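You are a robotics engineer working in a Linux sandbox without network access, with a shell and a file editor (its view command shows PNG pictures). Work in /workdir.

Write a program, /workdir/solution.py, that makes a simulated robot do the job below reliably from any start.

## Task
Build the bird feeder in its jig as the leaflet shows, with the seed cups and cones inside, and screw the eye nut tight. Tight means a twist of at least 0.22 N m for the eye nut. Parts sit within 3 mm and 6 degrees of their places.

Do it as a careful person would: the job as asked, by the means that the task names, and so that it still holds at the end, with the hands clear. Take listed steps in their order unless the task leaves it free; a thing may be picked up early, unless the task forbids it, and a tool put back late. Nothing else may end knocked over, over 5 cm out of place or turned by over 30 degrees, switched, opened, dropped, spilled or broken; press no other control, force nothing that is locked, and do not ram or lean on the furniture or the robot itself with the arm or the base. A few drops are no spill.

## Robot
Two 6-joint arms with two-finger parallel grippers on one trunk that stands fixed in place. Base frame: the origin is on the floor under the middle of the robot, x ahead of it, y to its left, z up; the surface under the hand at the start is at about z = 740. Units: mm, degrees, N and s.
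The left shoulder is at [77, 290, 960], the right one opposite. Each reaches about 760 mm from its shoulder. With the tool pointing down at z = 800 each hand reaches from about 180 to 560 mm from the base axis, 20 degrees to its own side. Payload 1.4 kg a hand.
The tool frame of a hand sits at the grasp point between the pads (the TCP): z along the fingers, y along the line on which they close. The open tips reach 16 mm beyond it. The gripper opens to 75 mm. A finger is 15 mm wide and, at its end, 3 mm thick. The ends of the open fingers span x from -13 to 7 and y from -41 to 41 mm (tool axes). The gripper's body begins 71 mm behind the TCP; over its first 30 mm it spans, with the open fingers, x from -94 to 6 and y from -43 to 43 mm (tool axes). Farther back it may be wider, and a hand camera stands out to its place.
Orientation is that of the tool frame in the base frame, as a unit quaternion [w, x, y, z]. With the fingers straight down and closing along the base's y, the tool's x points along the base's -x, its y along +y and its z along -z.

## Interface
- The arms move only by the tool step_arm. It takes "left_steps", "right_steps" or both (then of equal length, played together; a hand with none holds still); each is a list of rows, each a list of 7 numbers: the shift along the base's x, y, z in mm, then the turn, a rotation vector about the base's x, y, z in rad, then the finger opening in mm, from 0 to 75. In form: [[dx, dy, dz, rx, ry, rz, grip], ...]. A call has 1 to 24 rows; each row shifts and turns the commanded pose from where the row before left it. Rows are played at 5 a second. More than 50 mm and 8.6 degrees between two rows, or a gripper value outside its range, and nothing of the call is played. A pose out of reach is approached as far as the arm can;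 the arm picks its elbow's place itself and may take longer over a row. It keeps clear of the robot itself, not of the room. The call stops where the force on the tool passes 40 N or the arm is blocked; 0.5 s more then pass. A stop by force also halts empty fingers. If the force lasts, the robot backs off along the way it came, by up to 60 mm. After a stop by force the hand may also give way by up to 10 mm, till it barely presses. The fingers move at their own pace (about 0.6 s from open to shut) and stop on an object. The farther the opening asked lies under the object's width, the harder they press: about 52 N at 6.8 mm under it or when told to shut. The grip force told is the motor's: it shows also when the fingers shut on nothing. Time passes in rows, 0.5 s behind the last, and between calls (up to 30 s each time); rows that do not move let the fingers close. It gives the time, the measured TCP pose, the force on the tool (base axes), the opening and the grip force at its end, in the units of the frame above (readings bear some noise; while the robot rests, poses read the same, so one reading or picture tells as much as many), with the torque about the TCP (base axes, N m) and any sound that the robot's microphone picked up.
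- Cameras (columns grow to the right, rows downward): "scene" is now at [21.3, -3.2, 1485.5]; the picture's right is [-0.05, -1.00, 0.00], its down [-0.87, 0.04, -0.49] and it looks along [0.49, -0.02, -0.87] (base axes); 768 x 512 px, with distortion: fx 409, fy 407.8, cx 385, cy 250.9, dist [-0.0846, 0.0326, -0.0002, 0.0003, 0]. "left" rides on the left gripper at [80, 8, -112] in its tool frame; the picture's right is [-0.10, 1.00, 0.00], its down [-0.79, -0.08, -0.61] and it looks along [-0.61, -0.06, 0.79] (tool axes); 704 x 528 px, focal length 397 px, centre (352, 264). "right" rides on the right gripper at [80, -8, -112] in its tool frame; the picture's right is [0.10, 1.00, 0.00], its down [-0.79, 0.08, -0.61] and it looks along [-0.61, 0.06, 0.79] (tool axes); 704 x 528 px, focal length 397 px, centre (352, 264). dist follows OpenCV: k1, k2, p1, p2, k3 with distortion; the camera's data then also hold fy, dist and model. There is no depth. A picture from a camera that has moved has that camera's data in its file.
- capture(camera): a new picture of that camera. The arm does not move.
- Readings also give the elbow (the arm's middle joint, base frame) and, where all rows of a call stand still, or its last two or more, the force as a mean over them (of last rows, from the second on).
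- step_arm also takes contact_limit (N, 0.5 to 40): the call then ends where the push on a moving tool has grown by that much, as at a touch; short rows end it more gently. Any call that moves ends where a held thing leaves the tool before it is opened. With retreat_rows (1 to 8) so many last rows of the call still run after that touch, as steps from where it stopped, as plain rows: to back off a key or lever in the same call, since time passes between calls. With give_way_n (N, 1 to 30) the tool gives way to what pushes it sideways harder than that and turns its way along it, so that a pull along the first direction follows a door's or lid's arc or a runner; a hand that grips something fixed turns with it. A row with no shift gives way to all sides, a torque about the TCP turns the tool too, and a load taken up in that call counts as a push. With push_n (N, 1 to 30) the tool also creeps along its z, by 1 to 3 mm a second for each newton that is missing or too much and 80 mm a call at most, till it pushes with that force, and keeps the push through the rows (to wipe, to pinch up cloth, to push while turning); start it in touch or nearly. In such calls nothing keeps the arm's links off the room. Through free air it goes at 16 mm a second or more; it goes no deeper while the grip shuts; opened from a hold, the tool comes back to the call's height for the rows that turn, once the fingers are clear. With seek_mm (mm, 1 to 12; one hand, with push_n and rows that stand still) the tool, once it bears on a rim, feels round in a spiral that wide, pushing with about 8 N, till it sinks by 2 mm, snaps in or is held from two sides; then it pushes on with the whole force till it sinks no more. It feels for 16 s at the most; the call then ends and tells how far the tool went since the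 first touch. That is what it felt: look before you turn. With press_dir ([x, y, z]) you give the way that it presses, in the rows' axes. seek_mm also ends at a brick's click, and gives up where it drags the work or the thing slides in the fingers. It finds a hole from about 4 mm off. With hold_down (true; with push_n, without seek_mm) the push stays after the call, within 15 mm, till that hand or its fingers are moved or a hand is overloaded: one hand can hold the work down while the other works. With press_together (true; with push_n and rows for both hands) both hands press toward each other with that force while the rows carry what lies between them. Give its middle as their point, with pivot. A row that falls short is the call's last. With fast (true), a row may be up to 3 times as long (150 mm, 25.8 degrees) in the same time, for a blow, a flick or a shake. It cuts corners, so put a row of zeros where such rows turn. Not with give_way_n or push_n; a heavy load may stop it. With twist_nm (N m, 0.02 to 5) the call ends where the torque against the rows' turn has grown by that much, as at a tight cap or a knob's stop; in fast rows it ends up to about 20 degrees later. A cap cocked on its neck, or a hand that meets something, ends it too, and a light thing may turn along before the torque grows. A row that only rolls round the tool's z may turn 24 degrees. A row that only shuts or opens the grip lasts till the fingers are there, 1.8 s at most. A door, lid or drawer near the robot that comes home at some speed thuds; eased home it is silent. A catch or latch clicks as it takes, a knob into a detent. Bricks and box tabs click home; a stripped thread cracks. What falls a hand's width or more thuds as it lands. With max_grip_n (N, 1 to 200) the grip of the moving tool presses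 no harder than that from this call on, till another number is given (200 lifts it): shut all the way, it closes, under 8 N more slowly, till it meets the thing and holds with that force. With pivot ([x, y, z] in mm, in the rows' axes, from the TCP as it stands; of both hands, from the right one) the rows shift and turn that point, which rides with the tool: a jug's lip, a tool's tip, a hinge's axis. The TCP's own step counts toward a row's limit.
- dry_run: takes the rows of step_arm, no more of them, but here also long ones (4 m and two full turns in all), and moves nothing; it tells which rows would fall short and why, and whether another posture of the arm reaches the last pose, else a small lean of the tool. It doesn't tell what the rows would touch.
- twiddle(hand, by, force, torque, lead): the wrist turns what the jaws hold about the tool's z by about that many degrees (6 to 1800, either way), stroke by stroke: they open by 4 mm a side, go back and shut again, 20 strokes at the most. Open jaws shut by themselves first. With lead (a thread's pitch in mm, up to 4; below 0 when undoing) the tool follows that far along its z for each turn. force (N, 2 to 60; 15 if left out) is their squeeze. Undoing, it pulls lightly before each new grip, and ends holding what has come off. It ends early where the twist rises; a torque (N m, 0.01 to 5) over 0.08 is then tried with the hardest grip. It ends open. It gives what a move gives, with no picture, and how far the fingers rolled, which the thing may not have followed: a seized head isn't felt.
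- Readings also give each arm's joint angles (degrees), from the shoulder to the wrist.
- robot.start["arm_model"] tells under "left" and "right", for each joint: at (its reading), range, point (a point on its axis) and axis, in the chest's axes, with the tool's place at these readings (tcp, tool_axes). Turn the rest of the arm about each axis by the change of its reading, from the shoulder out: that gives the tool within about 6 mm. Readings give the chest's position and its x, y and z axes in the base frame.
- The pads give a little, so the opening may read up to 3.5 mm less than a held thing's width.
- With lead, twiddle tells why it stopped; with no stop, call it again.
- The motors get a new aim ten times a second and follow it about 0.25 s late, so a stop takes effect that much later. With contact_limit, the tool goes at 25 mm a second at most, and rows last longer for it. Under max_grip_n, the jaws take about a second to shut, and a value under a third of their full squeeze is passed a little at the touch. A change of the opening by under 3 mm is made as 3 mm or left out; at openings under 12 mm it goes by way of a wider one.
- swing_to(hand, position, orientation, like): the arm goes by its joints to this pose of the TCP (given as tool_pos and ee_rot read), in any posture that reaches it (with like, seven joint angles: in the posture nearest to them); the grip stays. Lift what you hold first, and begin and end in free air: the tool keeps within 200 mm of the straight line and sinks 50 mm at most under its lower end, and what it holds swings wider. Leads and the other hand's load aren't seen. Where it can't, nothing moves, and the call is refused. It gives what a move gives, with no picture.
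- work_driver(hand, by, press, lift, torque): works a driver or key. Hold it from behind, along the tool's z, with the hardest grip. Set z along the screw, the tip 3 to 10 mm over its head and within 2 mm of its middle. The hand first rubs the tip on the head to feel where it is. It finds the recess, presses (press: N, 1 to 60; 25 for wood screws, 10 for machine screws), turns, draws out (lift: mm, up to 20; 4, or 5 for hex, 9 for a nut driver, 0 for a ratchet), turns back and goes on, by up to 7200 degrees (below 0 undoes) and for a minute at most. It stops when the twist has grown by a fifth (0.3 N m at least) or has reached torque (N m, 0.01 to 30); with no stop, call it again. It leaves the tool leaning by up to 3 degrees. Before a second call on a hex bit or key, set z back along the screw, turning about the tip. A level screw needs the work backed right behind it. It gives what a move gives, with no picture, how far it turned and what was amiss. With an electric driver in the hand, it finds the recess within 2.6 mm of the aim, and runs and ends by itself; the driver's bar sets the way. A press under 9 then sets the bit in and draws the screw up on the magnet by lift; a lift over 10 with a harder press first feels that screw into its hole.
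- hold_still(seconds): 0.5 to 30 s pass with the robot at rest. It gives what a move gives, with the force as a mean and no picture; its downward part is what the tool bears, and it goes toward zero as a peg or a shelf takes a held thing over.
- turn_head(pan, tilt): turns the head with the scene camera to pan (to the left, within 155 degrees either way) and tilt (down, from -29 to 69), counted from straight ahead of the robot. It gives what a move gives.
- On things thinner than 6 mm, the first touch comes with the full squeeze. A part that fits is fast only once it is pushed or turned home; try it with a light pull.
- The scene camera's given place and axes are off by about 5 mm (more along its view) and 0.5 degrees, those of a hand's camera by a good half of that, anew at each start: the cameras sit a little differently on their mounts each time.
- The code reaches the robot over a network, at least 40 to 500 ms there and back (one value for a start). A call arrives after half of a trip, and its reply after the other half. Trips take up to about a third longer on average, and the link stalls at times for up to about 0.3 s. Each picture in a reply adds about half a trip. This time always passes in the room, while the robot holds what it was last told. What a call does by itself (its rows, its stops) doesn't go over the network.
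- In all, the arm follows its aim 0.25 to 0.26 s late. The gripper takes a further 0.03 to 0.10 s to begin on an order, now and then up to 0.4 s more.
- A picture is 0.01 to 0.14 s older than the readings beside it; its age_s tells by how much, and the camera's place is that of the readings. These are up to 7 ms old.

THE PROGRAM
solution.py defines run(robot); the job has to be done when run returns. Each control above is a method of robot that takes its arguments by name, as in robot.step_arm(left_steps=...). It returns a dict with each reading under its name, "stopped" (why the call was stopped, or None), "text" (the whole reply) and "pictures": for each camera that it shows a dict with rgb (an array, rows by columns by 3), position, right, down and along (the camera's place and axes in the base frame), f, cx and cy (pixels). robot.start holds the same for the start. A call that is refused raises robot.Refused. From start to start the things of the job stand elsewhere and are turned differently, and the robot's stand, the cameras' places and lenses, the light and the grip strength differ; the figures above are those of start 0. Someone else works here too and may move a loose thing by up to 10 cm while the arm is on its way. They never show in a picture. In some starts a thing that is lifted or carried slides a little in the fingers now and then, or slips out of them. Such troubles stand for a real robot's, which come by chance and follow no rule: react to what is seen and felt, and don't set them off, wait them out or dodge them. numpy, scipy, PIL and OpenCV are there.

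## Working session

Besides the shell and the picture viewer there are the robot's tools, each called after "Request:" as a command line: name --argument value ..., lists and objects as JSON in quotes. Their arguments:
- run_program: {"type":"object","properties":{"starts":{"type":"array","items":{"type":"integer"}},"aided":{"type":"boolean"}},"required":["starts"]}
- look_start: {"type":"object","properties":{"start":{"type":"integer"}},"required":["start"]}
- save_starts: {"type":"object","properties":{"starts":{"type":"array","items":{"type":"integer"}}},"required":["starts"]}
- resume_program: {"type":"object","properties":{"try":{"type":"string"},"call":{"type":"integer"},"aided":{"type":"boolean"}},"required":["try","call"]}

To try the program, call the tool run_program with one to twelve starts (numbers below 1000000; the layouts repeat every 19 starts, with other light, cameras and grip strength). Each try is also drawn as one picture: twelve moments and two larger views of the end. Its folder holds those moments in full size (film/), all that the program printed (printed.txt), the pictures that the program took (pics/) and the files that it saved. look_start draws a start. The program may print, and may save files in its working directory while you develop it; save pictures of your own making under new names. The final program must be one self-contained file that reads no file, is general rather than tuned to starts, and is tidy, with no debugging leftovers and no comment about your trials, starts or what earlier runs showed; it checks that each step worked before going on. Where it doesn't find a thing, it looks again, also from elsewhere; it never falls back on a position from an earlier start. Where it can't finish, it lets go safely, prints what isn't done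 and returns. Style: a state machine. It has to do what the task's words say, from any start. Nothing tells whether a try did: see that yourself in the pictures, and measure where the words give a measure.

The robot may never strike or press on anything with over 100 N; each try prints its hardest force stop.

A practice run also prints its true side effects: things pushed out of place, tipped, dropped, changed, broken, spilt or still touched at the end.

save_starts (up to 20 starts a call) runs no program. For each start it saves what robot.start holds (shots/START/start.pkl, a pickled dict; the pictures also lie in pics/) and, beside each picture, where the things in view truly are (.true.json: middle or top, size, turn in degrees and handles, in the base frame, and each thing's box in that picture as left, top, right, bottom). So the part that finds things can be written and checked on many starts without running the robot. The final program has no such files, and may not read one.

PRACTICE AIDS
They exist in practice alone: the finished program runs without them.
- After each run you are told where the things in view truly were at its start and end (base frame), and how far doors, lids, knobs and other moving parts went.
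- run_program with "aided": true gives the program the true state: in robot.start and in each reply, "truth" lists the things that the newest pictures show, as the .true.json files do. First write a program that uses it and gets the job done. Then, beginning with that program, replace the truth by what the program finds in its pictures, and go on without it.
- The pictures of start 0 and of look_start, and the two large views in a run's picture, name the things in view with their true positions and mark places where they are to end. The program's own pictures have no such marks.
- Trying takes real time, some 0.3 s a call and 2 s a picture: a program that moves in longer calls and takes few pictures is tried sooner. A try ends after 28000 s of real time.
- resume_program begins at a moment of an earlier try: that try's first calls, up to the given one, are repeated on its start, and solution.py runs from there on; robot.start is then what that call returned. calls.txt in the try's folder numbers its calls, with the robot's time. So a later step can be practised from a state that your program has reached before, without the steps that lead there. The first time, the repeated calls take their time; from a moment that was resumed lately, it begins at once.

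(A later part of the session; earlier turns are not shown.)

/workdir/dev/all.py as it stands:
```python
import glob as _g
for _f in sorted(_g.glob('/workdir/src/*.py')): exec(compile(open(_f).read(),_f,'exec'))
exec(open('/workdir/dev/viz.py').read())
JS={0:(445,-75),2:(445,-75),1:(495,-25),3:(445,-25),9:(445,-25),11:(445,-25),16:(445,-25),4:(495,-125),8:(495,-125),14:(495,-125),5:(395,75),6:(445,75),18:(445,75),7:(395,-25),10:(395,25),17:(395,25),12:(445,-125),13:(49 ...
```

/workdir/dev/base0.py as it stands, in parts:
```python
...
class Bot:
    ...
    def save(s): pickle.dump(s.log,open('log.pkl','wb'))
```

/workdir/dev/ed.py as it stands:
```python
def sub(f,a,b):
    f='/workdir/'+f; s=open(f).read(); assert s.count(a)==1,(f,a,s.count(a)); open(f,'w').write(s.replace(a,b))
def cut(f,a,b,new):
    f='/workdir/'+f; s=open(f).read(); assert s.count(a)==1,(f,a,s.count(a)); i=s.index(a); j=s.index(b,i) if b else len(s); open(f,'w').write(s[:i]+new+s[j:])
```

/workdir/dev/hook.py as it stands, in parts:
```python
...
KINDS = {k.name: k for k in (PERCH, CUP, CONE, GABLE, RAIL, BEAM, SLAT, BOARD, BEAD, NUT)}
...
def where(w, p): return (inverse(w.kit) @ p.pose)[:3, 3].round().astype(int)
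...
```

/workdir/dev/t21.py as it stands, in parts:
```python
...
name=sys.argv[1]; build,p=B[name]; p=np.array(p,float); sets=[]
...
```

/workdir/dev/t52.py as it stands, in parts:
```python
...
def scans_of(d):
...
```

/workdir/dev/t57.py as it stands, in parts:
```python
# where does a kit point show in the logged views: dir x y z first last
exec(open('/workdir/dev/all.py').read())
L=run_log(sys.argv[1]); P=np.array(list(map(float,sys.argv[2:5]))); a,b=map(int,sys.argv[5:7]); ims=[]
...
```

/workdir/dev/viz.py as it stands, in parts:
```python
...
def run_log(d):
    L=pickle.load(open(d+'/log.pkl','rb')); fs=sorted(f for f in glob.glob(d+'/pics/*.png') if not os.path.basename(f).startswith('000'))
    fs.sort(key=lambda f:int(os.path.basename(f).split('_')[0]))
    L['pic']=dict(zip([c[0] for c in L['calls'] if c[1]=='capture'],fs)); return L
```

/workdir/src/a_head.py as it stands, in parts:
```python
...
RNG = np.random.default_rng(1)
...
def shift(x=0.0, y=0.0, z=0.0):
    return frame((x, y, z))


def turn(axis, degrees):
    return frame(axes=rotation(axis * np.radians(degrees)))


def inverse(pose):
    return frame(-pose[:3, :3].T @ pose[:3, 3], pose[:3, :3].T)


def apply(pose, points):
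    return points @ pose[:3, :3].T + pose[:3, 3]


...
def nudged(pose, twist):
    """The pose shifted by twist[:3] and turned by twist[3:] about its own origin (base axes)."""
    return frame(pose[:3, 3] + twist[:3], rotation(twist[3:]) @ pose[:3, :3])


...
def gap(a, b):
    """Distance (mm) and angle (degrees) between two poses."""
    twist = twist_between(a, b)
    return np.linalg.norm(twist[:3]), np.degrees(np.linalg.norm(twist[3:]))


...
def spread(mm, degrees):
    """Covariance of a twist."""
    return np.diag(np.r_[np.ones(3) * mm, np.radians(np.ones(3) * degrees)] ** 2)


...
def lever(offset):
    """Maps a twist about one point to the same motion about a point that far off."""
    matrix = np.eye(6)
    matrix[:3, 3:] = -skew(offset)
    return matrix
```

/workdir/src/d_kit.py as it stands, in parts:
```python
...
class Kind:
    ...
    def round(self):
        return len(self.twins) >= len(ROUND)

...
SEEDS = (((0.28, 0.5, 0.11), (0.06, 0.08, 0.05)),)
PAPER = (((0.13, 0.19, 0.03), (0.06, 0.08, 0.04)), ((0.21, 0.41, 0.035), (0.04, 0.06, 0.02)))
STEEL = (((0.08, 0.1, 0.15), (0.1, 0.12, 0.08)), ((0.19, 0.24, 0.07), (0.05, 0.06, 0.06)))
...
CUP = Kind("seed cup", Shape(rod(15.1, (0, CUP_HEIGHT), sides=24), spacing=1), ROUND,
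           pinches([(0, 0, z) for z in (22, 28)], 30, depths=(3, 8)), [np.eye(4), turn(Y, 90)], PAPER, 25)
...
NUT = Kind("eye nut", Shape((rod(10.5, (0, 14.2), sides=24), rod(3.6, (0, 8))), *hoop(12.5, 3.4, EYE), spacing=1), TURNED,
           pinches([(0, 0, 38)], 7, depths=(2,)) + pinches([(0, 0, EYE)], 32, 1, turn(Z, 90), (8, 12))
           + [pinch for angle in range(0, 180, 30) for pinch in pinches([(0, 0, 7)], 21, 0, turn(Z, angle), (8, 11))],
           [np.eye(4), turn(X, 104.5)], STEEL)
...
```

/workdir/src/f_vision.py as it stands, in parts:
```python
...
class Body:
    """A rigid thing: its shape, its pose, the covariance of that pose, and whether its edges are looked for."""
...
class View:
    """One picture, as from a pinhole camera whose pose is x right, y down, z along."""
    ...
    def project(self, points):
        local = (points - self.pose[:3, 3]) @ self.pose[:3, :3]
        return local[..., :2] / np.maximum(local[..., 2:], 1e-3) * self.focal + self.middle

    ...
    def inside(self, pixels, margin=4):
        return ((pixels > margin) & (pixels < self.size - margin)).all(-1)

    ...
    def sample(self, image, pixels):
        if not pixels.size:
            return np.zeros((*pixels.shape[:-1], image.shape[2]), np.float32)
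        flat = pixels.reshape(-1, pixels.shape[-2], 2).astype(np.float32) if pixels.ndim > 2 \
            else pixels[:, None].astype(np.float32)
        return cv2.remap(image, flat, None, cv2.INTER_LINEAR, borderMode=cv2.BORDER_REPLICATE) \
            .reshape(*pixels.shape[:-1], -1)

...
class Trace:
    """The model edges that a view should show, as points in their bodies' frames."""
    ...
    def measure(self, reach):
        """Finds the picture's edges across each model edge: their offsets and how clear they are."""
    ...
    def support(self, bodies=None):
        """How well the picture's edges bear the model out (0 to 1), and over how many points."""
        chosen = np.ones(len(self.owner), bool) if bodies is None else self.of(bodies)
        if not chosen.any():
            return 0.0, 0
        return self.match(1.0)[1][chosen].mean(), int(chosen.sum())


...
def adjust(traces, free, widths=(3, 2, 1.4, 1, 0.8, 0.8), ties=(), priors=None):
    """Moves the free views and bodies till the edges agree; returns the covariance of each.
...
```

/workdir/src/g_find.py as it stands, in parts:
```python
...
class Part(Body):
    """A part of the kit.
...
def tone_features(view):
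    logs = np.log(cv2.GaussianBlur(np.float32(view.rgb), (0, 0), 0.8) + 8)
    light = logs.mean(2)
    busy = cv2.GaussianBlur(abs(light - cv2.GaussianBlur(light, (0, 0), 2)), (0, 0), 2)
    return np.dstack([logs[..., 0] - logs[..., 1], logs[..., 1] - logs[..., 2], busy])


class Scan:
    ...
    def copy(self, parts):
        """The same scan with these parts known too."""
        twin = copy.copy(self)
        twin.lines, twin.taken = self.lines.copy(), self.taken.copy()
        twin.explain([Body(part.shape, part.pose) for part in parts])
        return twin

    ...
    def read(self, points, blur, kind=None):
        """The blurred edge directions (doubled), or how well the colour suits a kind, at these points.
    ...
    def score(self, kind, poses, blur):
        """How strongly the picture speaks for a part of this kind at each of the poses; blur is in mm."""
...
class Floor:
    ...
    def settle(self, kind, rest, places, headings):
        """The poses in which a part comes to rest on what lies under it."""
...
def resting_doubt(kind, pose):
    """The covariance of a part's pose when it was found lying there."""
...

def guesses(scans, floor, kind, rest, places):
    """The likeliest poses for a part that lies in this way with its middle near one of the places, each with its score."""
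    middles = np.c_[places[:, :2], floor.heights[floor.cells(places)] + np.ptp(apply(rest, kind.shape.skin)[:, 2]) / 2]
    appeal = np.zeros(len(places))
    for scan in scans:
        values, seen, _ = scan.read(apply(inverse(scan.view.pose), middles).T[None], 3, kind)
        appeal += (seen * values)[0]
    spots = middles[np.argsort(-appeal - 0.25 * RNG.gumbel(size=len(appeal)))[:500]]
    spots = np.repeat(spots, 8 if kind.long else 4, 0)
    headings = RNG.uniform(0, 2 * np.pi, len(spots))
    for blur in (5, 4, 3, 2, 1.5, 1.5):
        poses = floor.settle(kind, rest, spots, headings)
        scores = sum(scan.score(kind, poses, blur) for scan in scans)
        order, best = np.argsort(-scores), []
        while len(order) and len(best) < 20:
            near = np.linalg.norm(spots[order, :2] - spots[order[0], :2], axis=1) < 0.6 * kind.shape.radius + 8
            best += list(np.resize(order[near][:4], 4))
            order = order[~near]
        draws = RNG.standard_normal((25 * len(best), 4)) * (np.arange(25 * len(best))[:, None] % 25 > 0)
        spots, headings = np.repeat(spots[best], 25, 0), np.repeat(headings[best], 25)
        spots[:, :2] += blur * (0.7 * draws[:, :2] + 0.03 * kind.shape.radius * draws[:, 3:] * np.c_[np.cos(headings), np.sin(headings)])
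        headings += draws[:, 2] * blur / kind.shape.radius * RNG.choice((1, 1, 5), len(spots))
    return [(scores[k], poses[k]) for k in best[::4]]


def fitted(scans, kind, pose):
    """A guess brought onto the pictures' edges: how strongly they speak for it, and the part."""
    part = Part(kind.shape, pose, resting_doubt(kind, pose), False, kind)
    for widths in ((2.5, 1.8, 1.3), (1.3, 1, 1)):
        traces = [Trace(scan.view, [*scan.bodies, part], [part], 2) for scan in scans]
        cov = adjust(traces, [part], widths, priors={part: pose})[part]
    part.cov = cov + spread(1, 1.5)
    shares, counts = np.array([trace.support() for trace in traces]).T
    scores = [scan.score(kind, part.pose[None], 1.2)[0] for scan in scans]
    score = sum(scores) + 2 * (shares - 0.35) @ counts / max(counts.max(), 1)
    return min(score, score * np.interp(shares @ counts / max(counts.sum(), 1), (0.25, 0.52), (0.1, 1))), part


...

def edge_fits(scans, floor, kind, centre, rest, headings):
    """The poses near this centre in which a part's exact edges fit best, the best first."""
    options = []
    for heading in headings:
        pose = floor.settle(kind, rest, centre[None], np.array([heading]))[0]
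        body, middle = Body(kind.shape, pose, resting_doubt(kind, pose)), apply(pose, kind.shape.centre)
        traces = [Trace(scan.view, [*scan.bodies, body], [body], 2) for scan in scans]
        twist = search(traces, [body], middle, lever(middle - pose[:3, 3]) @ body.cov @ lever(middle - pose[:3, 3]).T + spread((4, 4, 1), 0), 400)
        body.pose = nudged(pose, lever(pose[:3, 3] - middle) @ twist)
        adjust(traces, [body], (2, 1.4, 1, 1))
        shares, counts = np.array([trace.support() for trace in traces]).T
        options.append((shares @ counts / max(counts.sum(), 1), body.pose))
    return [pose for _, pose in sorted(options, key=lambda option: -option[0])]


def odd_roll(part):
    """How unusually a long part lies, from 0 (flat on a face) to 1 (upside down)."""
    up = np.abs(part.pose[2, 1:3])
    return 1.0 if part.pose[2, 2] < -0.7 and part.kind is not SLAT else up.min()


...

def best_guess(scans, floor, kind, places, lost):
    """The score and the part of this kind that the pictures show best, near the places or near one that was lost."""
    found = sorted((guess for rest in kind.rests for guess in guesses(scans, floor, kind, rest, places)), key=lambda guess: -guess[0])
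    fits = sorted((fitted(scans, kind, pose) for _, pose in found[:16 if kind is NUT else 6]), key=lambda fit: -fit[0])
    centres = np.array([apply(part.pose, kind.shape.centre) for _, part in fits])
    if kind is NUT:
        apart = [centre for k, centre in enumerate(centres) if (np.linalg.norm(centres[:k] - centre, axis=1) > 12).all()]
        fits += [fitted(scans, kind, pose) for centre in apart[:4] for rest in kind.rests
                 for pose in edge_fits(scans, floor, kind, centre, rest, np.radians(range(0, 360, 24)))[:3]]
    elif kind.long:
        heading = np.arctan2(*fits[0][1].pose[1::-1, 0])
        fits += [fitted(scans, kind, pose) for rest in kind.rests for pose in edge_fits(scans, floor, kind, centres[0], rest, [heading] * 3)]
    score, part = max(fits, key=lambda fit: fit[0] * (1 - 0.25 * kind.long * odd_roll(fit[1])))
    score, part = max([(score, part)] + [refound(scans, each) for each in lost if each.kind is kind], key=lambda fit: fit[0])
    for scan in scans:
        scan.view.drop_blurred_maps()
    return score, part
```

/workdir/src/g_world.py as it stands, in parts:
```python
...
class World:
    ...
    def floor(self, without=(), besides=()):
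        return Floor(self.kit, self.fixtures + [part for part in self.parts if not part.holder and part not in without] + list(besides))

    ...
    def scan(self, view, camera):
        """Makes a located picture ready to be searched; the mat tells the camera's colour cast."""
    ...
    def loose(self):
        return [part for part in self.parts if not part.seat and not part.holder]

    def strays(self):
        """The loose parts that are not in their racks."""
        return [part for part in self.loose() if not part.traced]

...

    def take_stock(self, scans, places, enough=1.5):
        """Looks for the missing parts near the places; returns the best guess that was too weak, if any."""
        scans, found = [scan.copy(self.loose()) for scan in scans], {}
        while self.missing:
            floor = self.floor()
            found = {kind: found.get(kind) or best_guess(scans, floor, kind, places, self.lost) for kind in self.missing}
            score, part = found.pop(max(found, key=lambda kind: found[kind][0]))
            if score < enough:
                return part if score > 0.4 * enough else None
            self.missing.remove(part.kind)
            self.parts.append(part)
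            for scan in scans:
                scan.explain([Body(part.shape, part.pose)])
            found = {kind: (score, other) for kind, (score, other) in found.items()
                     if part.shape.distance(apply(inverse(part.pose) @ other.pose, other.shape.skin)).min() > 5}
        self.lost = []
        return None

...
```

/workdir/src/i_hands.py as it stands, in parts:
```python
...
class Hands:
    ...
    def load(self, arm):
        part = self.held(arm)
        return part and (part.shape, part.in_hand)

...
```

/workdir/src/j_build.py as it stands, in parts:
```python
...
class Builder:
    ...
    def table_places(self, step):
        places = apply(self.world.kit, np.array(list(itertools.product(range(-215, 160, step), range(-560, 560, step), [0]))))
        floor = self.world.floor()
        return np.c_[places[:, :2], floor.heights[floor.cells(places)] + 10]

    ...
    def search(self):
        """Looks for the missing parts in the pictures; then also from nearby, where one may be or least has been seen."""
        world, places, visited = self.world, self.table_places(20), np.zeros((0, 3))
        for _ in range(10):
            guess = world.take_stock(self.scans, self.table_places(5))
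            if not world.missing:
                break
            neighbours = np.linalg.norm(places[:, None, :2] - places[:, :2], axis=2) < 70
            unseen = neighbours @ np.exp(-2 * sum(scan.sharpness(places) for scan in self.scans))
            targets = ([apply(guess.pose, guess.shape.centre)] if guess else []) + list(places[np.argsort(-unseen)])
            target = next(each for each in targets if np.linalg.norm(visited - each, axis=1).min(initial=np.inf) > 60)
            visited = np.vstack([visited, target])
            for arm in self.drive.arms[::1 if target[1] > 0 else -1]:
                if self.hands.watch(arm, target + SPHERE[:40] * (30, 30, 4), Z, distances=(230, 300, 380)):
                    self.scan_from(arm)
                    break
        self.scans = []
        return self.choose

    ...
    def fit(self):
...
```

View /workdir/pics/z.png

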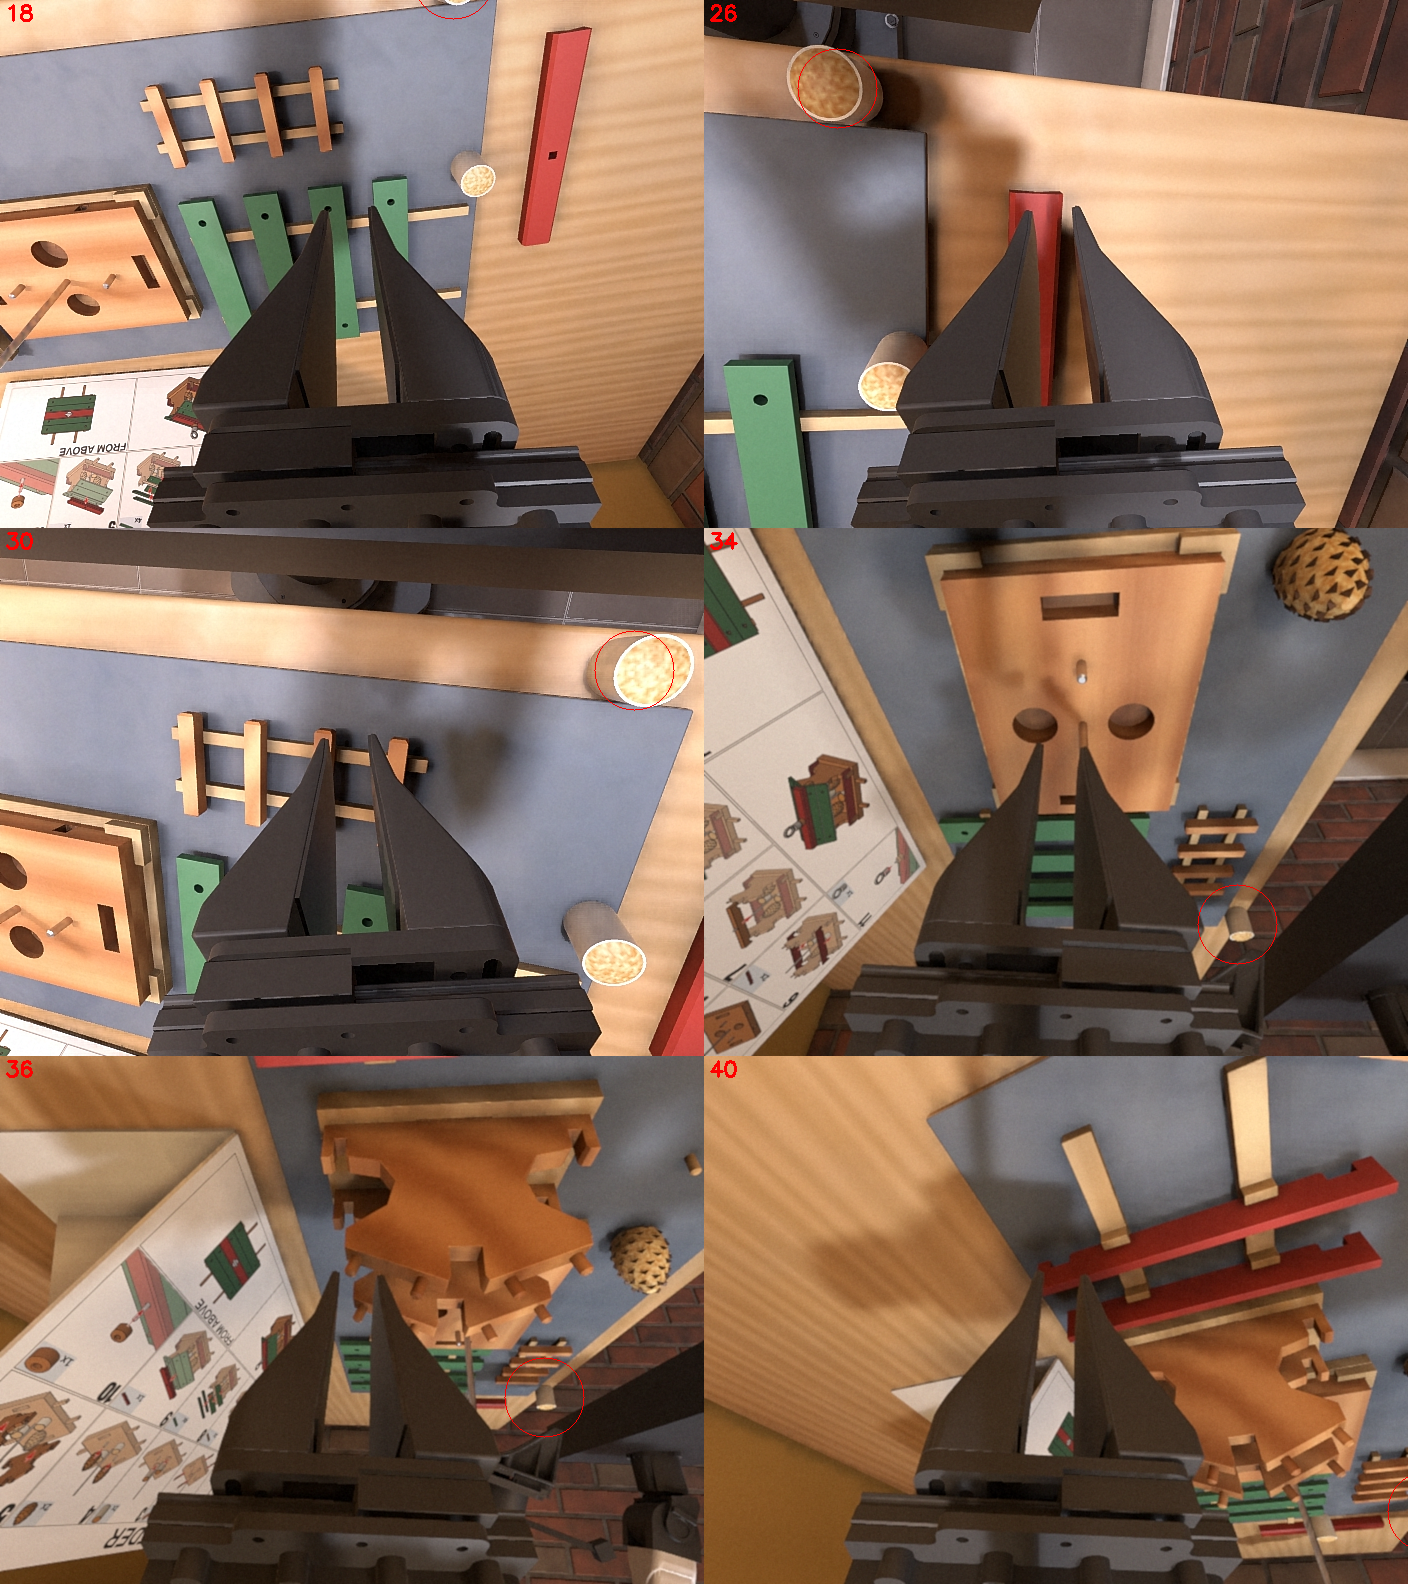

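```bash
cd /workdir && cat > dev/t58.py <<'E'
exec(open('/workdir/dev/t52.py').read().split("if __name__")[0])
b,scans,L,first=scans_of('runs/026_start121'); w=b.world
print(len(scans)); w.take_stock(scans,b.table_places(5)); print([k.name for k in w.missing])
sc=[s.copy(w.loose()) for s in scans]; floor=w.floor()
P=w.kit@shift(-206,373,-38)
print('settle',(inverse(w.kit)@floor.settle(CUP,np.eye(4),P[None,:3,3],np.zeros(1))[0])[:3,3])
print('score',[round(float(s.score(CUP,P[None],1.2)[0]),2) for s in sc])
m=apply(P,CUP.shape.centre)[None]
print('appeal',[tuple(np.round(np.ravel(s.read(apply(inverse(s.view.pose),m).T[None],3,CUP)[:2]),2)) for s in sc])
s,p=fitted(sc,CUP,P); print(s,where(w,p)); print([np.round(Trace(x.view,x.bodies+[p],[p],2).measure(3).support(),2) for x in sc])
for x in sc:
    px=x.view.project(apply(P,np.array([[0,0,37.],[5,0,37],[0,5,37]])))
    if x.view.inside(px).all(): print(x.view.sample(tone_features(x.view),px).mean(0)-w.tints['left'])
g=guesses(sc,floor,CUP,np.eye(4),b.table_places(5)); print([(round(float(s),1),*(inverse(w.kit)@p)[:3,3].round().astype(int).tolist()) for s,p in g[:8]])
E
OMP_NUM_THREADS=1 python3 dev/t58.py
```

```text
15
['seed cup']
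settle [-206.  373.  -38.]
score [-0.05, 0.0, 0.0, 0.0, 0.0, 0.46, 0.0, 0.64, 0.0, 0.03, 0.69, 0.0, 0.0, 0.0, 0.0]
appeal [(np.float32(-0.15), np.float32(1.0)), (np.float32(-0.0), np.float32(0.0)), (np.float32(-0.03), np.float32(0.0)), (np.float32(-0.79), np.float32(0.0)), (np.float32(-0.0), np.float32(0.0)), (np.float32(-0.23), np.float32(1.0)), (np.float32(-0.13), np.float32(0.0)), (np.float32(0.06), np.float32(1.0)), (np.float32(-0.19), np.float32(0.0)), (np.float32(-0.01), np.float32(0.0)), (np.float32(0.11), np.float32(1.0)), (np.float32(-0.29), np.float32(0.0)), (np.float32(0.1), np.float32(0.0)), (np.float32(-0.6), np.float32(0.0)), (np.float32(-0.34), np.float32(0.0))]
3.91776988950721 [-206  373  -38]
[array([ 0.77, 18.  ]), array([0.89, 6.  ]), array([0., 0.]), array([0., 0.]), array([0., 0.]), array([  0.83, 139.  ]), array([0., 0.]), array([  0.75, 143.  ]), array([0., 0.]), array([0.78, 7.  ]), array([ 0.77, 36.  ]), array([0., 0.]), array([0., 0.]), array([0., 0.]), array([0., 0.])]
[0.28 0.56 0.04]
[0.33 0.51 0.03]
[0.04 0.29 0.02]
[0.17 0.4  0.09]
[0.16 0.37 0.17]
[(2.0, -207, 107, -38), (1.8, -208, 77, -38), (1.8, -208, 55, -38), (1.6, -206, -487, -38), (1.6, -203, -425, -38)]
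```

```bash
cd /workdir && cat > /tmp/e.py <<'E'
exec(open('/workdir/dev/ed.py').read())
sub('src/g_find.py','''def guesses(scans, floor, kind, rest, places):
    """The likeliest poses for a part that lies in this way with its middle near one of the places, each with its score."""''','''def guesses(scans, floor, kind, rest, places, effort):
    """The likeliest poses for a part that lies in this way with its middle near one of the places, each with its score.

    The greater the effort, the more places are tried whose colour does not suit.
    """''')
sub('src/g_find.py','''    spots = middles[np.argsort(-appeal - 0.25 * RNG.gumbel(size=len(appeal)))[:500]]
    spots = np.repeat(spots, 8 if kind.long else 4, 0)
''','''    turns = 8 if kind.long else 1 if kind.round and rest[2, 2] == 1 else 4
    spots = middles[np.argsort(-appeal - 0.25 * RNG.gumbel(size=len(appeal)))[:4000 // turns if kind.long else 2000 * effort // turns]]
    spots = np.repeat(spots, turns, 0)
''')
sub('src/g_find.py','def best_guess(scans, floor, kind, places, lost):','def best_guess(scans, floor, kind, places, effort, lost):')
sub('src/g_find.py','guesses(scans, floor, kind, rest, places))','guesses(scans, floor, kind, rest, places, effort))')
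sub('src/g_world.py','def take_stock(self, scans, places, enough=1.5):','def take_stock(self, scans, places, effort=1, enough=1.5):')
sub('src/g_world.py','best_guess(scans, floor, kind, places, self.lost)','best_guess(scans, floor, kind, places, effort, self.lost)')
sub('src/j_build.py','''        for _ in range(10):
            guess = world.take_stock(self.scans, self.table_places(5))''','''        for attempt in range(10):
            guess = world.take_stock(self.scans, self.table_places(5), 1 + 8 * (attempt % 2))''')
sub('src/d_kit.py','((0.21, 0.41, 0.035), (0.04, 0.06, 0.02)))','((0.21, 0.41, 0.035), (0.04, 0.06, 0.02)),\n         ((0.2, 0.45, 0.1), (0.07, 0.08, 0.05)))')
E
python3 /tmp/e.py; cat > dev/t59.py <<'E'
exec(open('/workdir/dev/t52.py').read().split("if __name__")[0])
for d in sys.argv[1:]:
    b,scans,L,first=scans_of(d); w=b.world; out=''
    for n in range(5,len(scans)+1):
        t=time.time(); w.take_stock(scans[:n],b.table_places(5),1+8*((n-5)%2)); out+=' %d:%s(%.0fs)'%(n,[k.name for k in w.missing],time.time()-t)
        if not w.missing: break
    old=[p for p in pickle.loads(L['snaps'][first])['parts'] if not p['traced']]; res=[]
    for p in w.strays():
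        o=min((o for o in old if o['kind']==p.kind.name),key=lambda o:gap(o['pose'],p.pose)[0]); 
        dd=np.linalg.norm(apply(o['pose'],p.shape.centre)-apply(p.pose,p.shape.centre))
        if dd>4 or p.kind is CUP: res.append('%s %.1f/%.1f d%.0f'%(p.kind.name[-4:],p.score,o.get('score',0),dd))
    print(d[-3:],len(scans),out,res,flush=True)
E
export OMP_NUM_THREADS=1; (python3 dev/t59.py runs/026_start12{1,2,3,4,6,7} > /tmp/a.txt 2>&1 &) ; python3 dev/t59.py runs/026_start{118,120,128,129,134,135} runs/025_start116 > /tmp/b.txt 2>&1; sleep 5; cat /tmp/a.txt /tmp/b.txt
```

```text
121 15  5:['seed cup'](10s) 6:['seed cup'](3s) 7:['seed cup'](1s) 8:['seed cup'](5s) 9:['seed cup'](1s) 10:['seed cup'](6s) 11:['seed cup'](1s) 12:[](7s) [' cup 3.3/3.2 d0', ' cup 4.3/3.2 d149']
122 5  5:[](9s) [' cup 4.0/4.0 d0', ' cup 2.0/1.9 d0']
123 5  5:[](9s) [' cup 3.4/3.3 d0', ' cup 2.5/3.0 d2']
124 5  5:[](9s) ['oard 4.5/4.3 d5', ' cup 2.8/2.9 d0', ' cup 2.5/2.6 d1']
126 6  5:['cone'](9s) 6:[](3s) [' cup 5.8/6.0 d0', ' cup 2.5/2.5 d0']
127 5  5:[](8s) [' cup 4.1/4.0 d0', ' cup 2.5/2.4 d0']
118 5  5:['seed cup'](10s) [' cup 3.3/3.1 d2']
120 6  5:['seed cup'](11s) 6:[](3s) [' cup 4.2/4.2 d0', ' cup 3.5/3.2 d2']
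128 5  5:[](9s) [' cup 3.6/3.7 d0', ' cup 3.0/3.1 d0']
129 6  5:[](10s) [' cup 3.8/3.9 d0', ' cup 2.9/4.0 d1']
134 5  5:[](9s) [' cup 4.9/4.5 d0', ' cup 3.1/3.0 d0']
135 7  5:['seed cup'](9s) 6:['seed cup'](3s) 7:[](1s) [' cup 2.5/3.7 d1', ' cup 2.0/2.0 d0']
116 6  5:['seed cup'](9s) 6:['seed cup'](3s) [' cup 2.8/2.9 d1']
```

```bash
cd /workdir && cat > dev/t60.py <<'E'
exec(open('/workdir/dev/t52.py').read().split("if __name__")[0])
import inspect
src=open('/workdir/src/g_find.py').read(); src=src[src.index('def guesses'):src.index('def fitted')]
src=src.replace("        draws = RNG","        DBG(blur,spots,scores,best)\n        draws = RNG").replace('def guesses','def guesses2'); exec(src)
for d,n,P in (('026_start121',6,(-206,373,-38)),('026_start121',8,(-206,373,-38)),('025_start116',5,(-174,461,-38)),('026_start118',5,(-174,484,-38)),('026_start135',5,(-174,461,-38)),('026_start120',5,(-204,355,-38))):
    b,scans,L,first=scans_of('runs/'+d); w=b.world; scans=scans[:n]
    old=[p for p in pickle.loads(L['snaps'][first])['parts'] if not p['traced']]; T=w.kit@shift(*P)
    w.parts+=[Part(KINDS[o['kind']].shape,o['pose'],None,False,KINDS[o['kind']]) for o in old if gap(o['pose'],T)[0]>20 and o['score']>0 and np.linalg.norm(where(w,Body(None,o['pose']))[:2]-(15,-225))>30]
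    sc=[s.copy(w.loose()) for s in scans]; floor=w.floor(); out=[]
    def DBG(blur,spots,scores,best):
        dist=np.linalg.norm(spots[:,:2]-T[:2,3],axis=1); near=dist<6; k=np.flatnonzero(dist[best[::4]]<8)
        out.append('b%.1f %s/%.1f/%.1f r%s'%(blur,'%.2f'%scores[near].max() if near.any() else '-',scores[best[0]],scores[best[-4]],k[:1]))
    for e in (1,9):
        out=[]; guesses2(sc,floor,CUP,np.eye(4),b.table_places(5),e); print(d[-3:],n,e,out)
    print('   true',[round(float(s.score(CUP,T[None],1.2)[0]),2) for s in sc],'fit %.1f'%fitted(sc,CUP,T)[0])
E
OMP_NUM_THREADS=1 python3 dev/t60.py | tr -d "'"
```

```text
121 6 1 [b5.0 1.00/1.0/0.8 r[0], b4.0 1.14/1.1/0.8 r[0], b3.0 1.06/1.1/0.8 r[1], b2.0 0.97/1.0/0.7 r[1], b1.5 0.80/1.0/0.5 r[1], b1.5 0.81/1.0/0.6 r[1]]
121 6 9 [b5.0 1.13/1.1/0.8 r[0], b4.0 1.17/1.2/0.9 r[0], b3.0 1.10/1.1/0.8 r[0], b2.0 0.95/1.1/0.7 r[1], b1.5 0.78/1.0/0.6 r[3], b1.5 0.78/1.0/0.6 r[3]]
   true [0.0, 0.0, 0.0, 0.0, 0.0, 0.57] fit 1.7
121 8 1 [b5.0 1.87/2.7/1.9 r[4], b4.0 2.19/2.9/2.0 r[3], b3.0 1.99/2.9/2.0 r[3], b2.0 1.73/2.7/1.7 r[4], b1.5 1.34/2.5/1.3 r[4], b1.5 1.34/2.5/1.3 r[4]]
121 8 9 [b5.0 2.03/2.7/2.0 r[3], b4.0 2.24/3.0/1.7 r[3], b3.0 2.08/2.9/1.7 r[3], b2.0 1.84/2.8/1.7 r[3], b1.5 1.46/2.5/1.5 r[4], b1.5 1.46/2.5/1.5 r[4]]
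   true [0.0, 0.0, 0.0, 0.0, 0.0, 0.57, 0.0, 0.66] fit 3.1
116 5 1 [b5.0 1.11/1.3/0.7 r[], b4.0 1.34/1.4/0.7 r[0], b3.0 1.35/1.4/0.7 r[0], b2.0 1.27/1.3/0.6 r[0], b1.5 1.07/1.1/0.5 r[0], b1.5 1.07/1.1/0.5 r[0]]
116 5 9 [b5.0 1.12/1.3/0.6 r[], b4.0 1.34/1.3/0.7 r[0], b3.0 1.38/1.4/0.7 r[0], b2.0 1.30/1.3/0.7 r[0], b1.5 1.09/1.2/0.5 r[0], b1.5 1.08/1.2/0.5 r[]]
   true [0.36, 0.57, 0.0, 0.0, 0.0] fit 2.1
118 5 1 [b5.0 0.96/1.0/0.6 r[0], b4.0 1.03/1.1/0.6 r[0], b3.0 0.96/1.1/0.7 r[], b2.0 1.06/1.1/0.6 r[], b1.5 -/0.9/0.5 r[], b1.5 -/1.0/0.5 r[]]
118 5 9 [b5.0 0.91/1.0/0.7 r[0], b4.0 0.94/1.1/0.6 r[], b3.0 1.07/1.2/0.6 r[0], b2.0 1.08/1.1/0.6 r[], b1.5 0.88/1.0/0.4 r[], b1.5 0.92/1.0/0.5 r[0]]
   true [0.22, 0.58, 0.0, 0.0, 0.0] fit 1.9
135 5 1 [b5.0 1.28/1.3/0.5 r[], b4.0 1.48/1.5/0.5 r[0], b3.0 1.43/1.5/0.5 r[0], b2.0 1.33/1.4/0.4 r[0], b1.5 1.22/1.3/0.3 r[0], b1.5 1.20/1.3/0.3 r[0]]
135 5 9 [b5.0 1.25/1.3/0.6 r[], b4.0 1.33/1.3/0.6 r[0], b3.0 1.31/1.4/0.5 r[], b2.0 1.33/1.3/0.3 r[0], b1.5 1.16/1.2/0.1 r[0], b1.5 1.22/1.3/0.1 r[0]]
   true [0.37, 0.59, 0.0, 0.0, 0.0] fit 2.1
120 5 1 [b5.0 1.63/1.6/0.5 r[0], b4.0 1.62/1.6/0.6 r[0], b3.0 1.58/1.6/0.6 r[0], b2.0 1.48/1.5/0.5 r[0], b1.5 1.34/1.3/0.3 r[0], b1.5 1.34/1.3/0.3 r[0]]
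120 5 9 [b5.0 1.63/1.6/0.7 r[0], b4.0 1.63/1.6/0.6 r[0], b3.0 1.58/1.6/0.6 r[0], b2.0 1.58/1.6/0.4 r[0], b1.5 1.35/1.4/0.3 r[0], b1.5 1.37/1.4/0.3 r[0]]
   true [0.37, 0.77, 0.0, 0.0, 0.0] fit 2.4
```

```bash
cd /workdir && cat > /tmp/e.py <<'E'
exec(open('/workdir/dev/ed.py').read())
cut('src/g_find.py','def edge_fits','def odd_roll','''def edge_fits(scans, kind, poses):
    """The poses near these in which a part's exact edges fit best, the best first."""
    options = []
    for pose in poses:
        body, middle = Body(kind.shape, pose, resting_doubt(kind, pose)), apply(pose, kind.shape.centre)
        traces, carry = [Trace(scan.view, [*scan.bodies, body], [body], 2) for scan in scans], lever(middle - pose[:3, 3])
        twist = search(traces, [body], middle, carry @ body.cov @ carry.T + spread((4, 4, 1), 0), 400)
        body.pose = nudged(pose, lever(pose[:3, 3] - middle) @ twist)
        adjust(traces, [body], (2, 1.4, 1, 1))
        shares, counts = np.array([trace.support() for trace in traces]).T
        options.append((shares @ counts / max(counts.sum(), 1), body.pose))
    return [pose for _, pose in sorted(options, key=lambda option: -option[0])]


''')
cut('src/g_find.py','    found = sorted((guess for rest','    score, part = max(fits, key=lambda fit: fit[0] * (1','''    found = sorted((guess for rest in kind.rests for guess in guesses(scans, floor, kind, rest, places, effort)),
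                   key=lambda guess: -guess[0])
    poses = [pose for _, pose in found[:6 if kind.long else None]]
    fits = sorted((fitted(scans, kind, pose) for pose in poses), key=lambda fit: -fit[0])
    centres = np.array([apply(part.pose, kind.shape.centre) for _, part in fits])
    if kind is NUT:
        apart = [centre for k, centre in enumerate(centres) if (np.linalg.norm(centres[:k] - centre, axis=1) > 12).all()]
        groups = [floor.settle(kind, rest, np.tile(centre, (15, 1)), np.radians(range(0, 360, 24)))
                  for centre in apart[:4] for rest in kind.rests]
    elif kind.long:
        heading = np.arctan2(*fits[0][1].pose[1::-1, 0])
        groups = [floor.settle(kind, rest, centres[[0, 0, 0]], np.full(3, heading)) for rest in kind.rests]
    else:
        groups = [poses]
    fits += [fitted(scans, kind, pose) for group in groups for pose in edge_fits(scans, kind, group)[:3]]
''')
sub('src/g_find.py','len(best) < 20:','len(best) < 18 + 2 * effort:')
E
python3 /tmp/e.py
export OMP_NUM_THREADS=1; (python3 dev/t59.py runs/026_start12{1,2,3,4,6,7} > /tmp/a.txt 2>&1 &) ; python3 dev/t59.py runs/026_start{118,120,128,129,134,135} runs/025_start116 > /tmp/b.txt 2>&1; sleep 5; cat /tmp/a.txt /tmp/b.txt
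```

```text
121 15  5:['seed cup'](12s) 6:[](4s) [' cup 3.2/3.2 d0', ' cup 1.8/3.2 d149']
122 5  5:[](12s) [' cup 4.1/4.0 d0', ' cup 2.0/1.9 d2']
123 5  5:[](10s) ['oard 4.3/5.2 d8', ' cup 3.4/3.3 d0', ' cup 2.9/3.0 d0']
124 5  5:[](13s) [' cup 2.9/2.9 d0', ' cup 2.6/2.6 d1']
126 6  5:['cone'](12s) 6:[](4s) [' cup 5.8/6.0 d1', ' cup 2.7/2.5 d4']
127 5  5:[](11s) [' cup 4.1/4.0 d0', ' cup 2.5/2.4 d1']
118 5  5:[](13s) [' cup 3.3/3.1 d2', ' cup 1.7/1.9 d0']
120 6  5:[](13s) [' cup 4.2/4.2 d1', ' cup 2.4/3.2 d3']
128 5  5:[](11s) [' cup 3.7/3.7 d0', ' cup 3.0/3.1 d0']
129 6  5:[](15s) [' cup 4.1/3.9 d0', ' cup 3.0/4.0 d0']
134 5  5:[](12s) [' cup 4.8/4.5 d0', ' cup 3.1/3.0 d1']
135 7  5:[](12s) [' cup 2.5/3.7 d1', ' cup 2.2/2.0 d3']
116 6  5:[](12s) [' cup 2.7/2.9 d1', ' cup 2.2/2.9 d86']
```

```bash
cd /workdir && cat > dev/t61.py <<'E'
# crops round a kit point in logged views: list of (dir, x,y,z, n)
exec(open('/workdir/dev/all.py').read())
from PIL import Image
ims=[]; half=int(os.environ.get('H',110)); S=float(os.environ.get('S',2))
for spec in sys.argv[1:]:
    d,x,y,z,n=spec.split(','); L=run_log(glob.glob('/workdir/runs/*'+d)[-1]); P=np.array([x,y,z],float)
    for k in L['looks']:
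        for m,cam,pose in k['views']:
            if m==int(n):
                v=View(load(L['pic'][m])); v.pose=pose; c=v.project(apply(k['kit'],P)).astype(int).clip(half,v.size-half)
                im=cv2.resize(v.rgb[c[1]-half:c[1]+half,c[0]-half:c[0]+half],None,fx=S,fy=S,interpolation=cv2.INTER_CUBIC); cv2.putText(im,d+' '+n,(5,20),0,.6,(255,0,0),2); ims.append(im)
C=int(os.environ.get('C',3))
while len(ims)%C: ims.append(ims[0]*0)
Image.fromarray(np.vstack([np.hstack(ims[i:i+C]) for i in range(0,len(ims),C)])).save('/workdir/pics/z.png')
E
sed -i '1a import glob' dev/t61.py; grep -m3 "look l" runs/026_start123/printed.txt runs/026_start129/printed.txt | cut -c1-60; H=130 S=1.8 python3 dev/t61.py 123,24,446,-22,17 123,24,446,-22,19 129,40,382,-14,17 129,40,382,-14,19 123,24,446,-22,18 123,24,446,-22,20 129,40,382,-14,18 129,40,382,-14,20
```

```text
runs/026_start123/printed.txt:      look l#18 d7.7/1.4
runs/026_start123/printed.txt:      look l#20 d0.4/0.3
runs/026_start123/printed.txt:      look l#57 d1.0/0.2 | [ 3
runs/026_start129/printed.txt:      look l#18 d9.9/0.8
runs/026_start129/printed.txt:      look l#20 d1.8/0.4
runs/026_start129/printed.txt:      look l#26 d0.8/0.3
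```

View /workdir/pics/z.png

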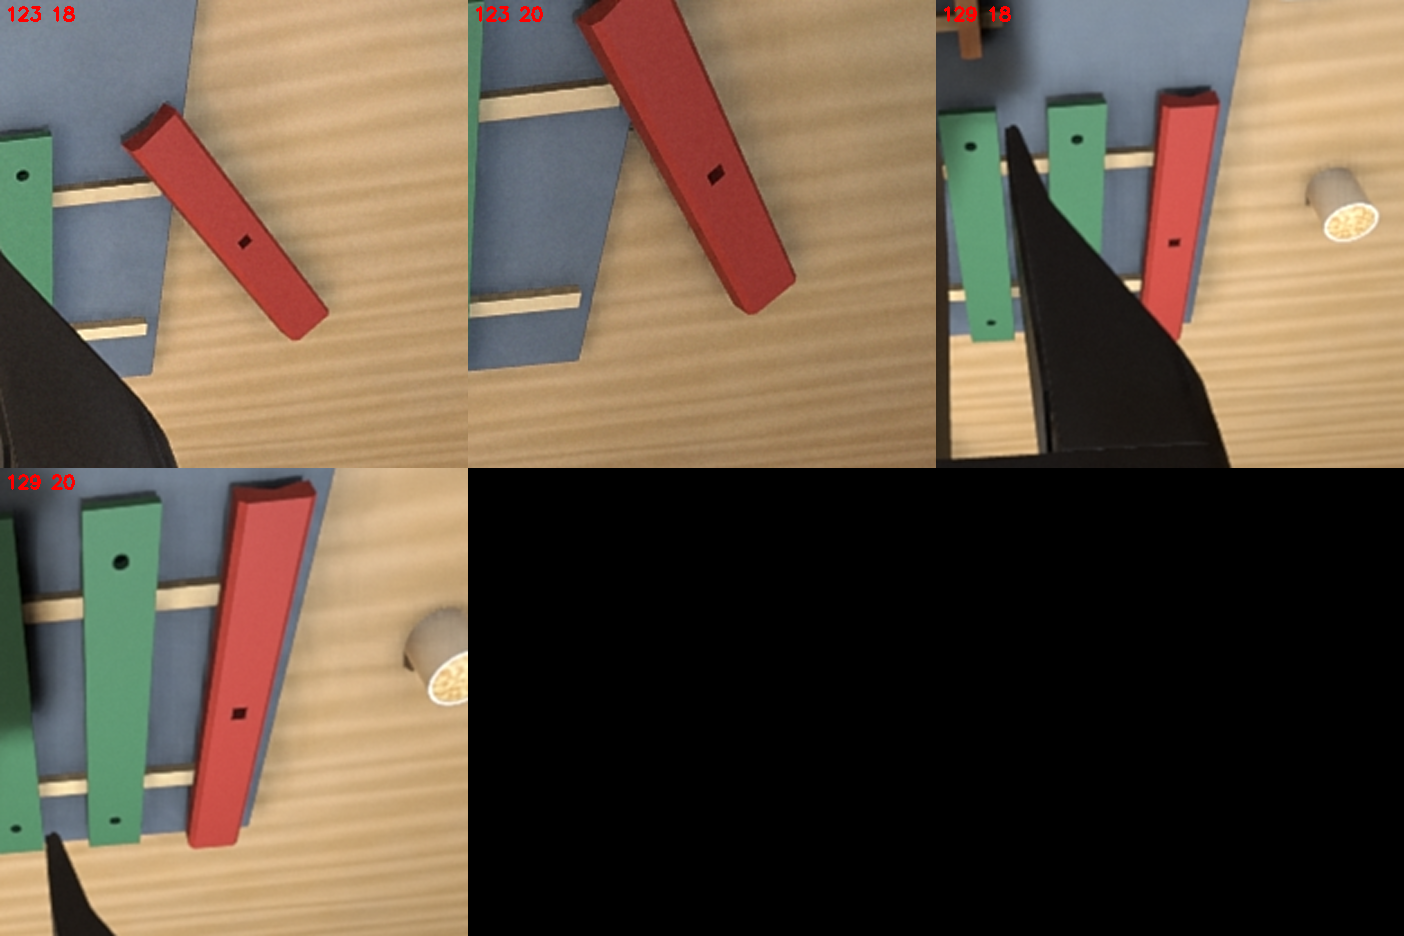

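```bash
cd /workdir && cat > dev/t62.py <<'E'
exec(open('/workdir/dev/t52.py').read().split("if __name__")[0])
def rolled(kind,pose,a): c=shift(*kind.shape.centre); return pose@c@turn(X,a)@inverse(c)
for d in sys.argv[1:]:
    b,scans,L,first=scans_of(d); w=b.world; out=''
    old=[p for p in pickle.loads(L['snaps'][first])['parts'] if not p['traced']]
    for o in old:
        k=KINDS[o['kind']]
        if not k.long: continue
        res=[]
        for a0 in (0,90,180,270):
            f=[fitted(scans,k,p) for p in edge_fits(scans,k,[rolled(k,o['pose'],a0+a) for a in (-20,-10,0,10,20)])[:2]]; s,p=max(f,key=lambda x:x[0])
            v=np.array([Trace(x.view,x.bodies+[p],[p],2).measure(3).support() for x in scans])
            res.append('%.1f s%.2f t%.0f'%(s,v[:,0]@v[:,1]/v[:,1].sum(),np.degrees(np.arccos(p.pose[2,2].clip(-1,1)))))
        out+=' %s %.1f: %s'%(k.name[-5:],o['score'],' | '.join(res))
    print(d[-3:],out,flush=True)
E
export OMP_NUM_THREADS=1; (python3 dev/t62.py runs/026_start12{1,2,3,4,6,7} > /tmp/a.txt 2>&1 &) ; python3 dev/t62.py runs/026_start{118,120,128,129,134,135} > /tmp/b.txt 2>&1; sleep 3; cat /tmp/a.txt /tmp/b.txt
```

```text
121  board 4.4: 8.9 s0.80 t1 | 4.8 s0.49 t136 | 8.0 s0.73 t179 | 4.8 s0.54 t105  beam 3.6: 3.6 s0.76 t2 | 0.7 s0.40 t84 | 3.1 s0.68 t178 | 0.4 s0.38 t83
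122  board 4.8: 5.2 s0.77 t2 | 3.4 s0.54 t61 | 4.8 s0.73 t176 | 4.5 s0.81 t153  beam 3.6: 3.4 s0.80 t1 | 2.3 s0.64 t58 | 2.3 s0.65 t179 | 2.7 s0.64 t123
123   beam 5.3: 5.4 s0.87 t91 | 3.6 s0.52 t142 | 4.5 s0.73 t89 | 3.5 s0.60 t15 board 5.2: 5.4 s0.64 t164 | 3.0 s0.46 t53 | 6.0 s0.66 t17 | 3.1 s0.48 t96
124  board 4.3: 5.1 s0.61 t11 | 3.7 s0.53 t149 | 5.2 s0.73 t161 | 5.1 s0.73 t161  beam 4.0: 3.8 s0.79 t12 | 3.1 s0.63 t77 | 3.3 s0.70 t168 | 2.3 s0.60 t104
126  board 5.5: 5.6 s0.72 t4 | 4.2 s0.54 t32 | 5.5 s0.71 t175 | 4.4 s0.53 t46  beam 3.9: 3.8 s0.80 t12 | 2.7 s0.60 t76 | 3.3 s0.72 t168 | 1.3 s0.58 t104
127   beam 4.8: 4.5 s0.73 t5 | 2.3 s0.47 t83 | 3.9 s0.63 t175 | 2.0 s0.45 t88 board 4.3: 4.1 s0.62 t2 | 4.5 s0.69 t161 | 4.5 s0.67 t163 | 2.8 s0.60 t44
118  board 4.7: 4.5 s0.63 t5 | 3.2 s0.48 t133 | 5.0 s0.68 t163 | 1.7 s0.40 t93  beam 3.6: 4.0 s0.82 t1 | 2.1 s0.63 t76 | 3.1 s0.70 t179 | 2.2 s0.55 t60
120  board 5.8: 6.8 s0.78 t17 | 3.9 s0.50 t67 | 6.3 s0.72 t162 | 4.2 s0.53 t24  beam 4.0: 3.7 s0.82 t12 | 2.0 s0.59 t102 | 3.2 s0.72 t168 | 2.2 s0.61 t78
128  board 4.1: 4.0 s0.82 t14 | 3.5 s0.72 t171 | 3.6 s0.67 t162 | 2.6 s0.56 t77  beam 3.5: 3.8 s0.76 t2 | 2.7 s0.58 t136 | 2.4 s0.61 t178 | 3.1 s0.63 t43
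129  board 4.3: 4.8 s0.57 t12 | 4.4 s0.52 t31 | 5.8 s0.64 t176 | 3.6 s0.48 t150  beam 3.8: 4.6 s0.81 t11 | 2.6 s0.64 t77 | 3.7 s0.72 t169 | 2.6 s0.57 t61
134  board 5.7: 5.5 s0.68 t3 | 4.6 s0.56 t40 | 5.6 s0.64 t179 | 4.2 s0.54 t38  beam 3.6: 4.2 s0.81 t1 | 2.1 s0.62 t75 | 3.5 s0.71 t168 | 2.1 s0.58 t105
135  board 5.8: 6.7 s0.77 t6 | 6.5 s0.66 t137 | 6.9 s0.75 t174 | 5.1 s0.53 t44  beam 4.0: 5.9 s0.88 t0 | 3.1 s0.60 t61 | 4.9 s0.75 t180 | 3.1 s0.57 t120
```

```bash
cd /workdir && cat > /tmp/e.py <<'E'
exec(open('/workdir/dev/ed.py').read())
sub('src/g_find.py','''        groups = [floor.settle(kind, rest, centres[[0, 0, 0]], np.full(3, heading)) for rest in kind.rests]
''','''        middle = shift(*kind.shape.centre)
        groups = [floor.settle(kind, rest, centres[[0, 0]], np.full(2, heading)) for rest in kind.rests]
        groups += [[fits[0][1].pose @ middle @ turn(X, side + roll) @ inverse(middle) for roll in (-20, -7, 7, 20)]
                   for side in range(0, 360, 90)]
''')
sub('src/g_find.py','(1 - 0.25 * kind.long * odd_roll(fit[1]))','(1 - 0.3 * kind.long * odd_roll(fit[1]))')
E
python3 /tmp/e.py; sed -n '/def odd_roll/,/^def refound/p' src/g_find.py; sed -n '/== take eye nut/,$p' runs/026_start127/printed.txt | head -8 | cut -c1-150;  H=70 S=3 python3 dev/t61.py 127,-137,-426,-25,{22,24,145,148,161,163}
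```

```text
def odd_roll(part):
    """How unusually a long part lies, from 0 (flat on a face) to 1 (upside down)."""
    up = np.abs(part.pose[2, 1:3])
    return 1.0 if part.pose[2, 2] < -0.7 and part.kind is not SLAT else up.min()


def refound(scans, lost):
   == take eye nut [-137 -426  -21] for 19 call 143 cost 13.8 right g [-5.4 -9.3  9.2] z [ 0.5  0.3 -0.8] [ 0.9 -0.5 -0.2] stop 0 sl 1  1s
      look r#145 d1.7/0.2 | [ 2.8 -3.  -0.8 -1.  -2.3  2.4] s0.53
      look r#148 d1.7/0.2 | [ 0.9  0.2 -7.9  5.7  9.8 -0.3] s0.54
Trouble: no way was found to take the eye nut.
      look l#157 d1.3/0.2
      look l#159 d0.7/0.2
      look r#161 d0.8/0.2
      look r#163 d1.0/0.2
```

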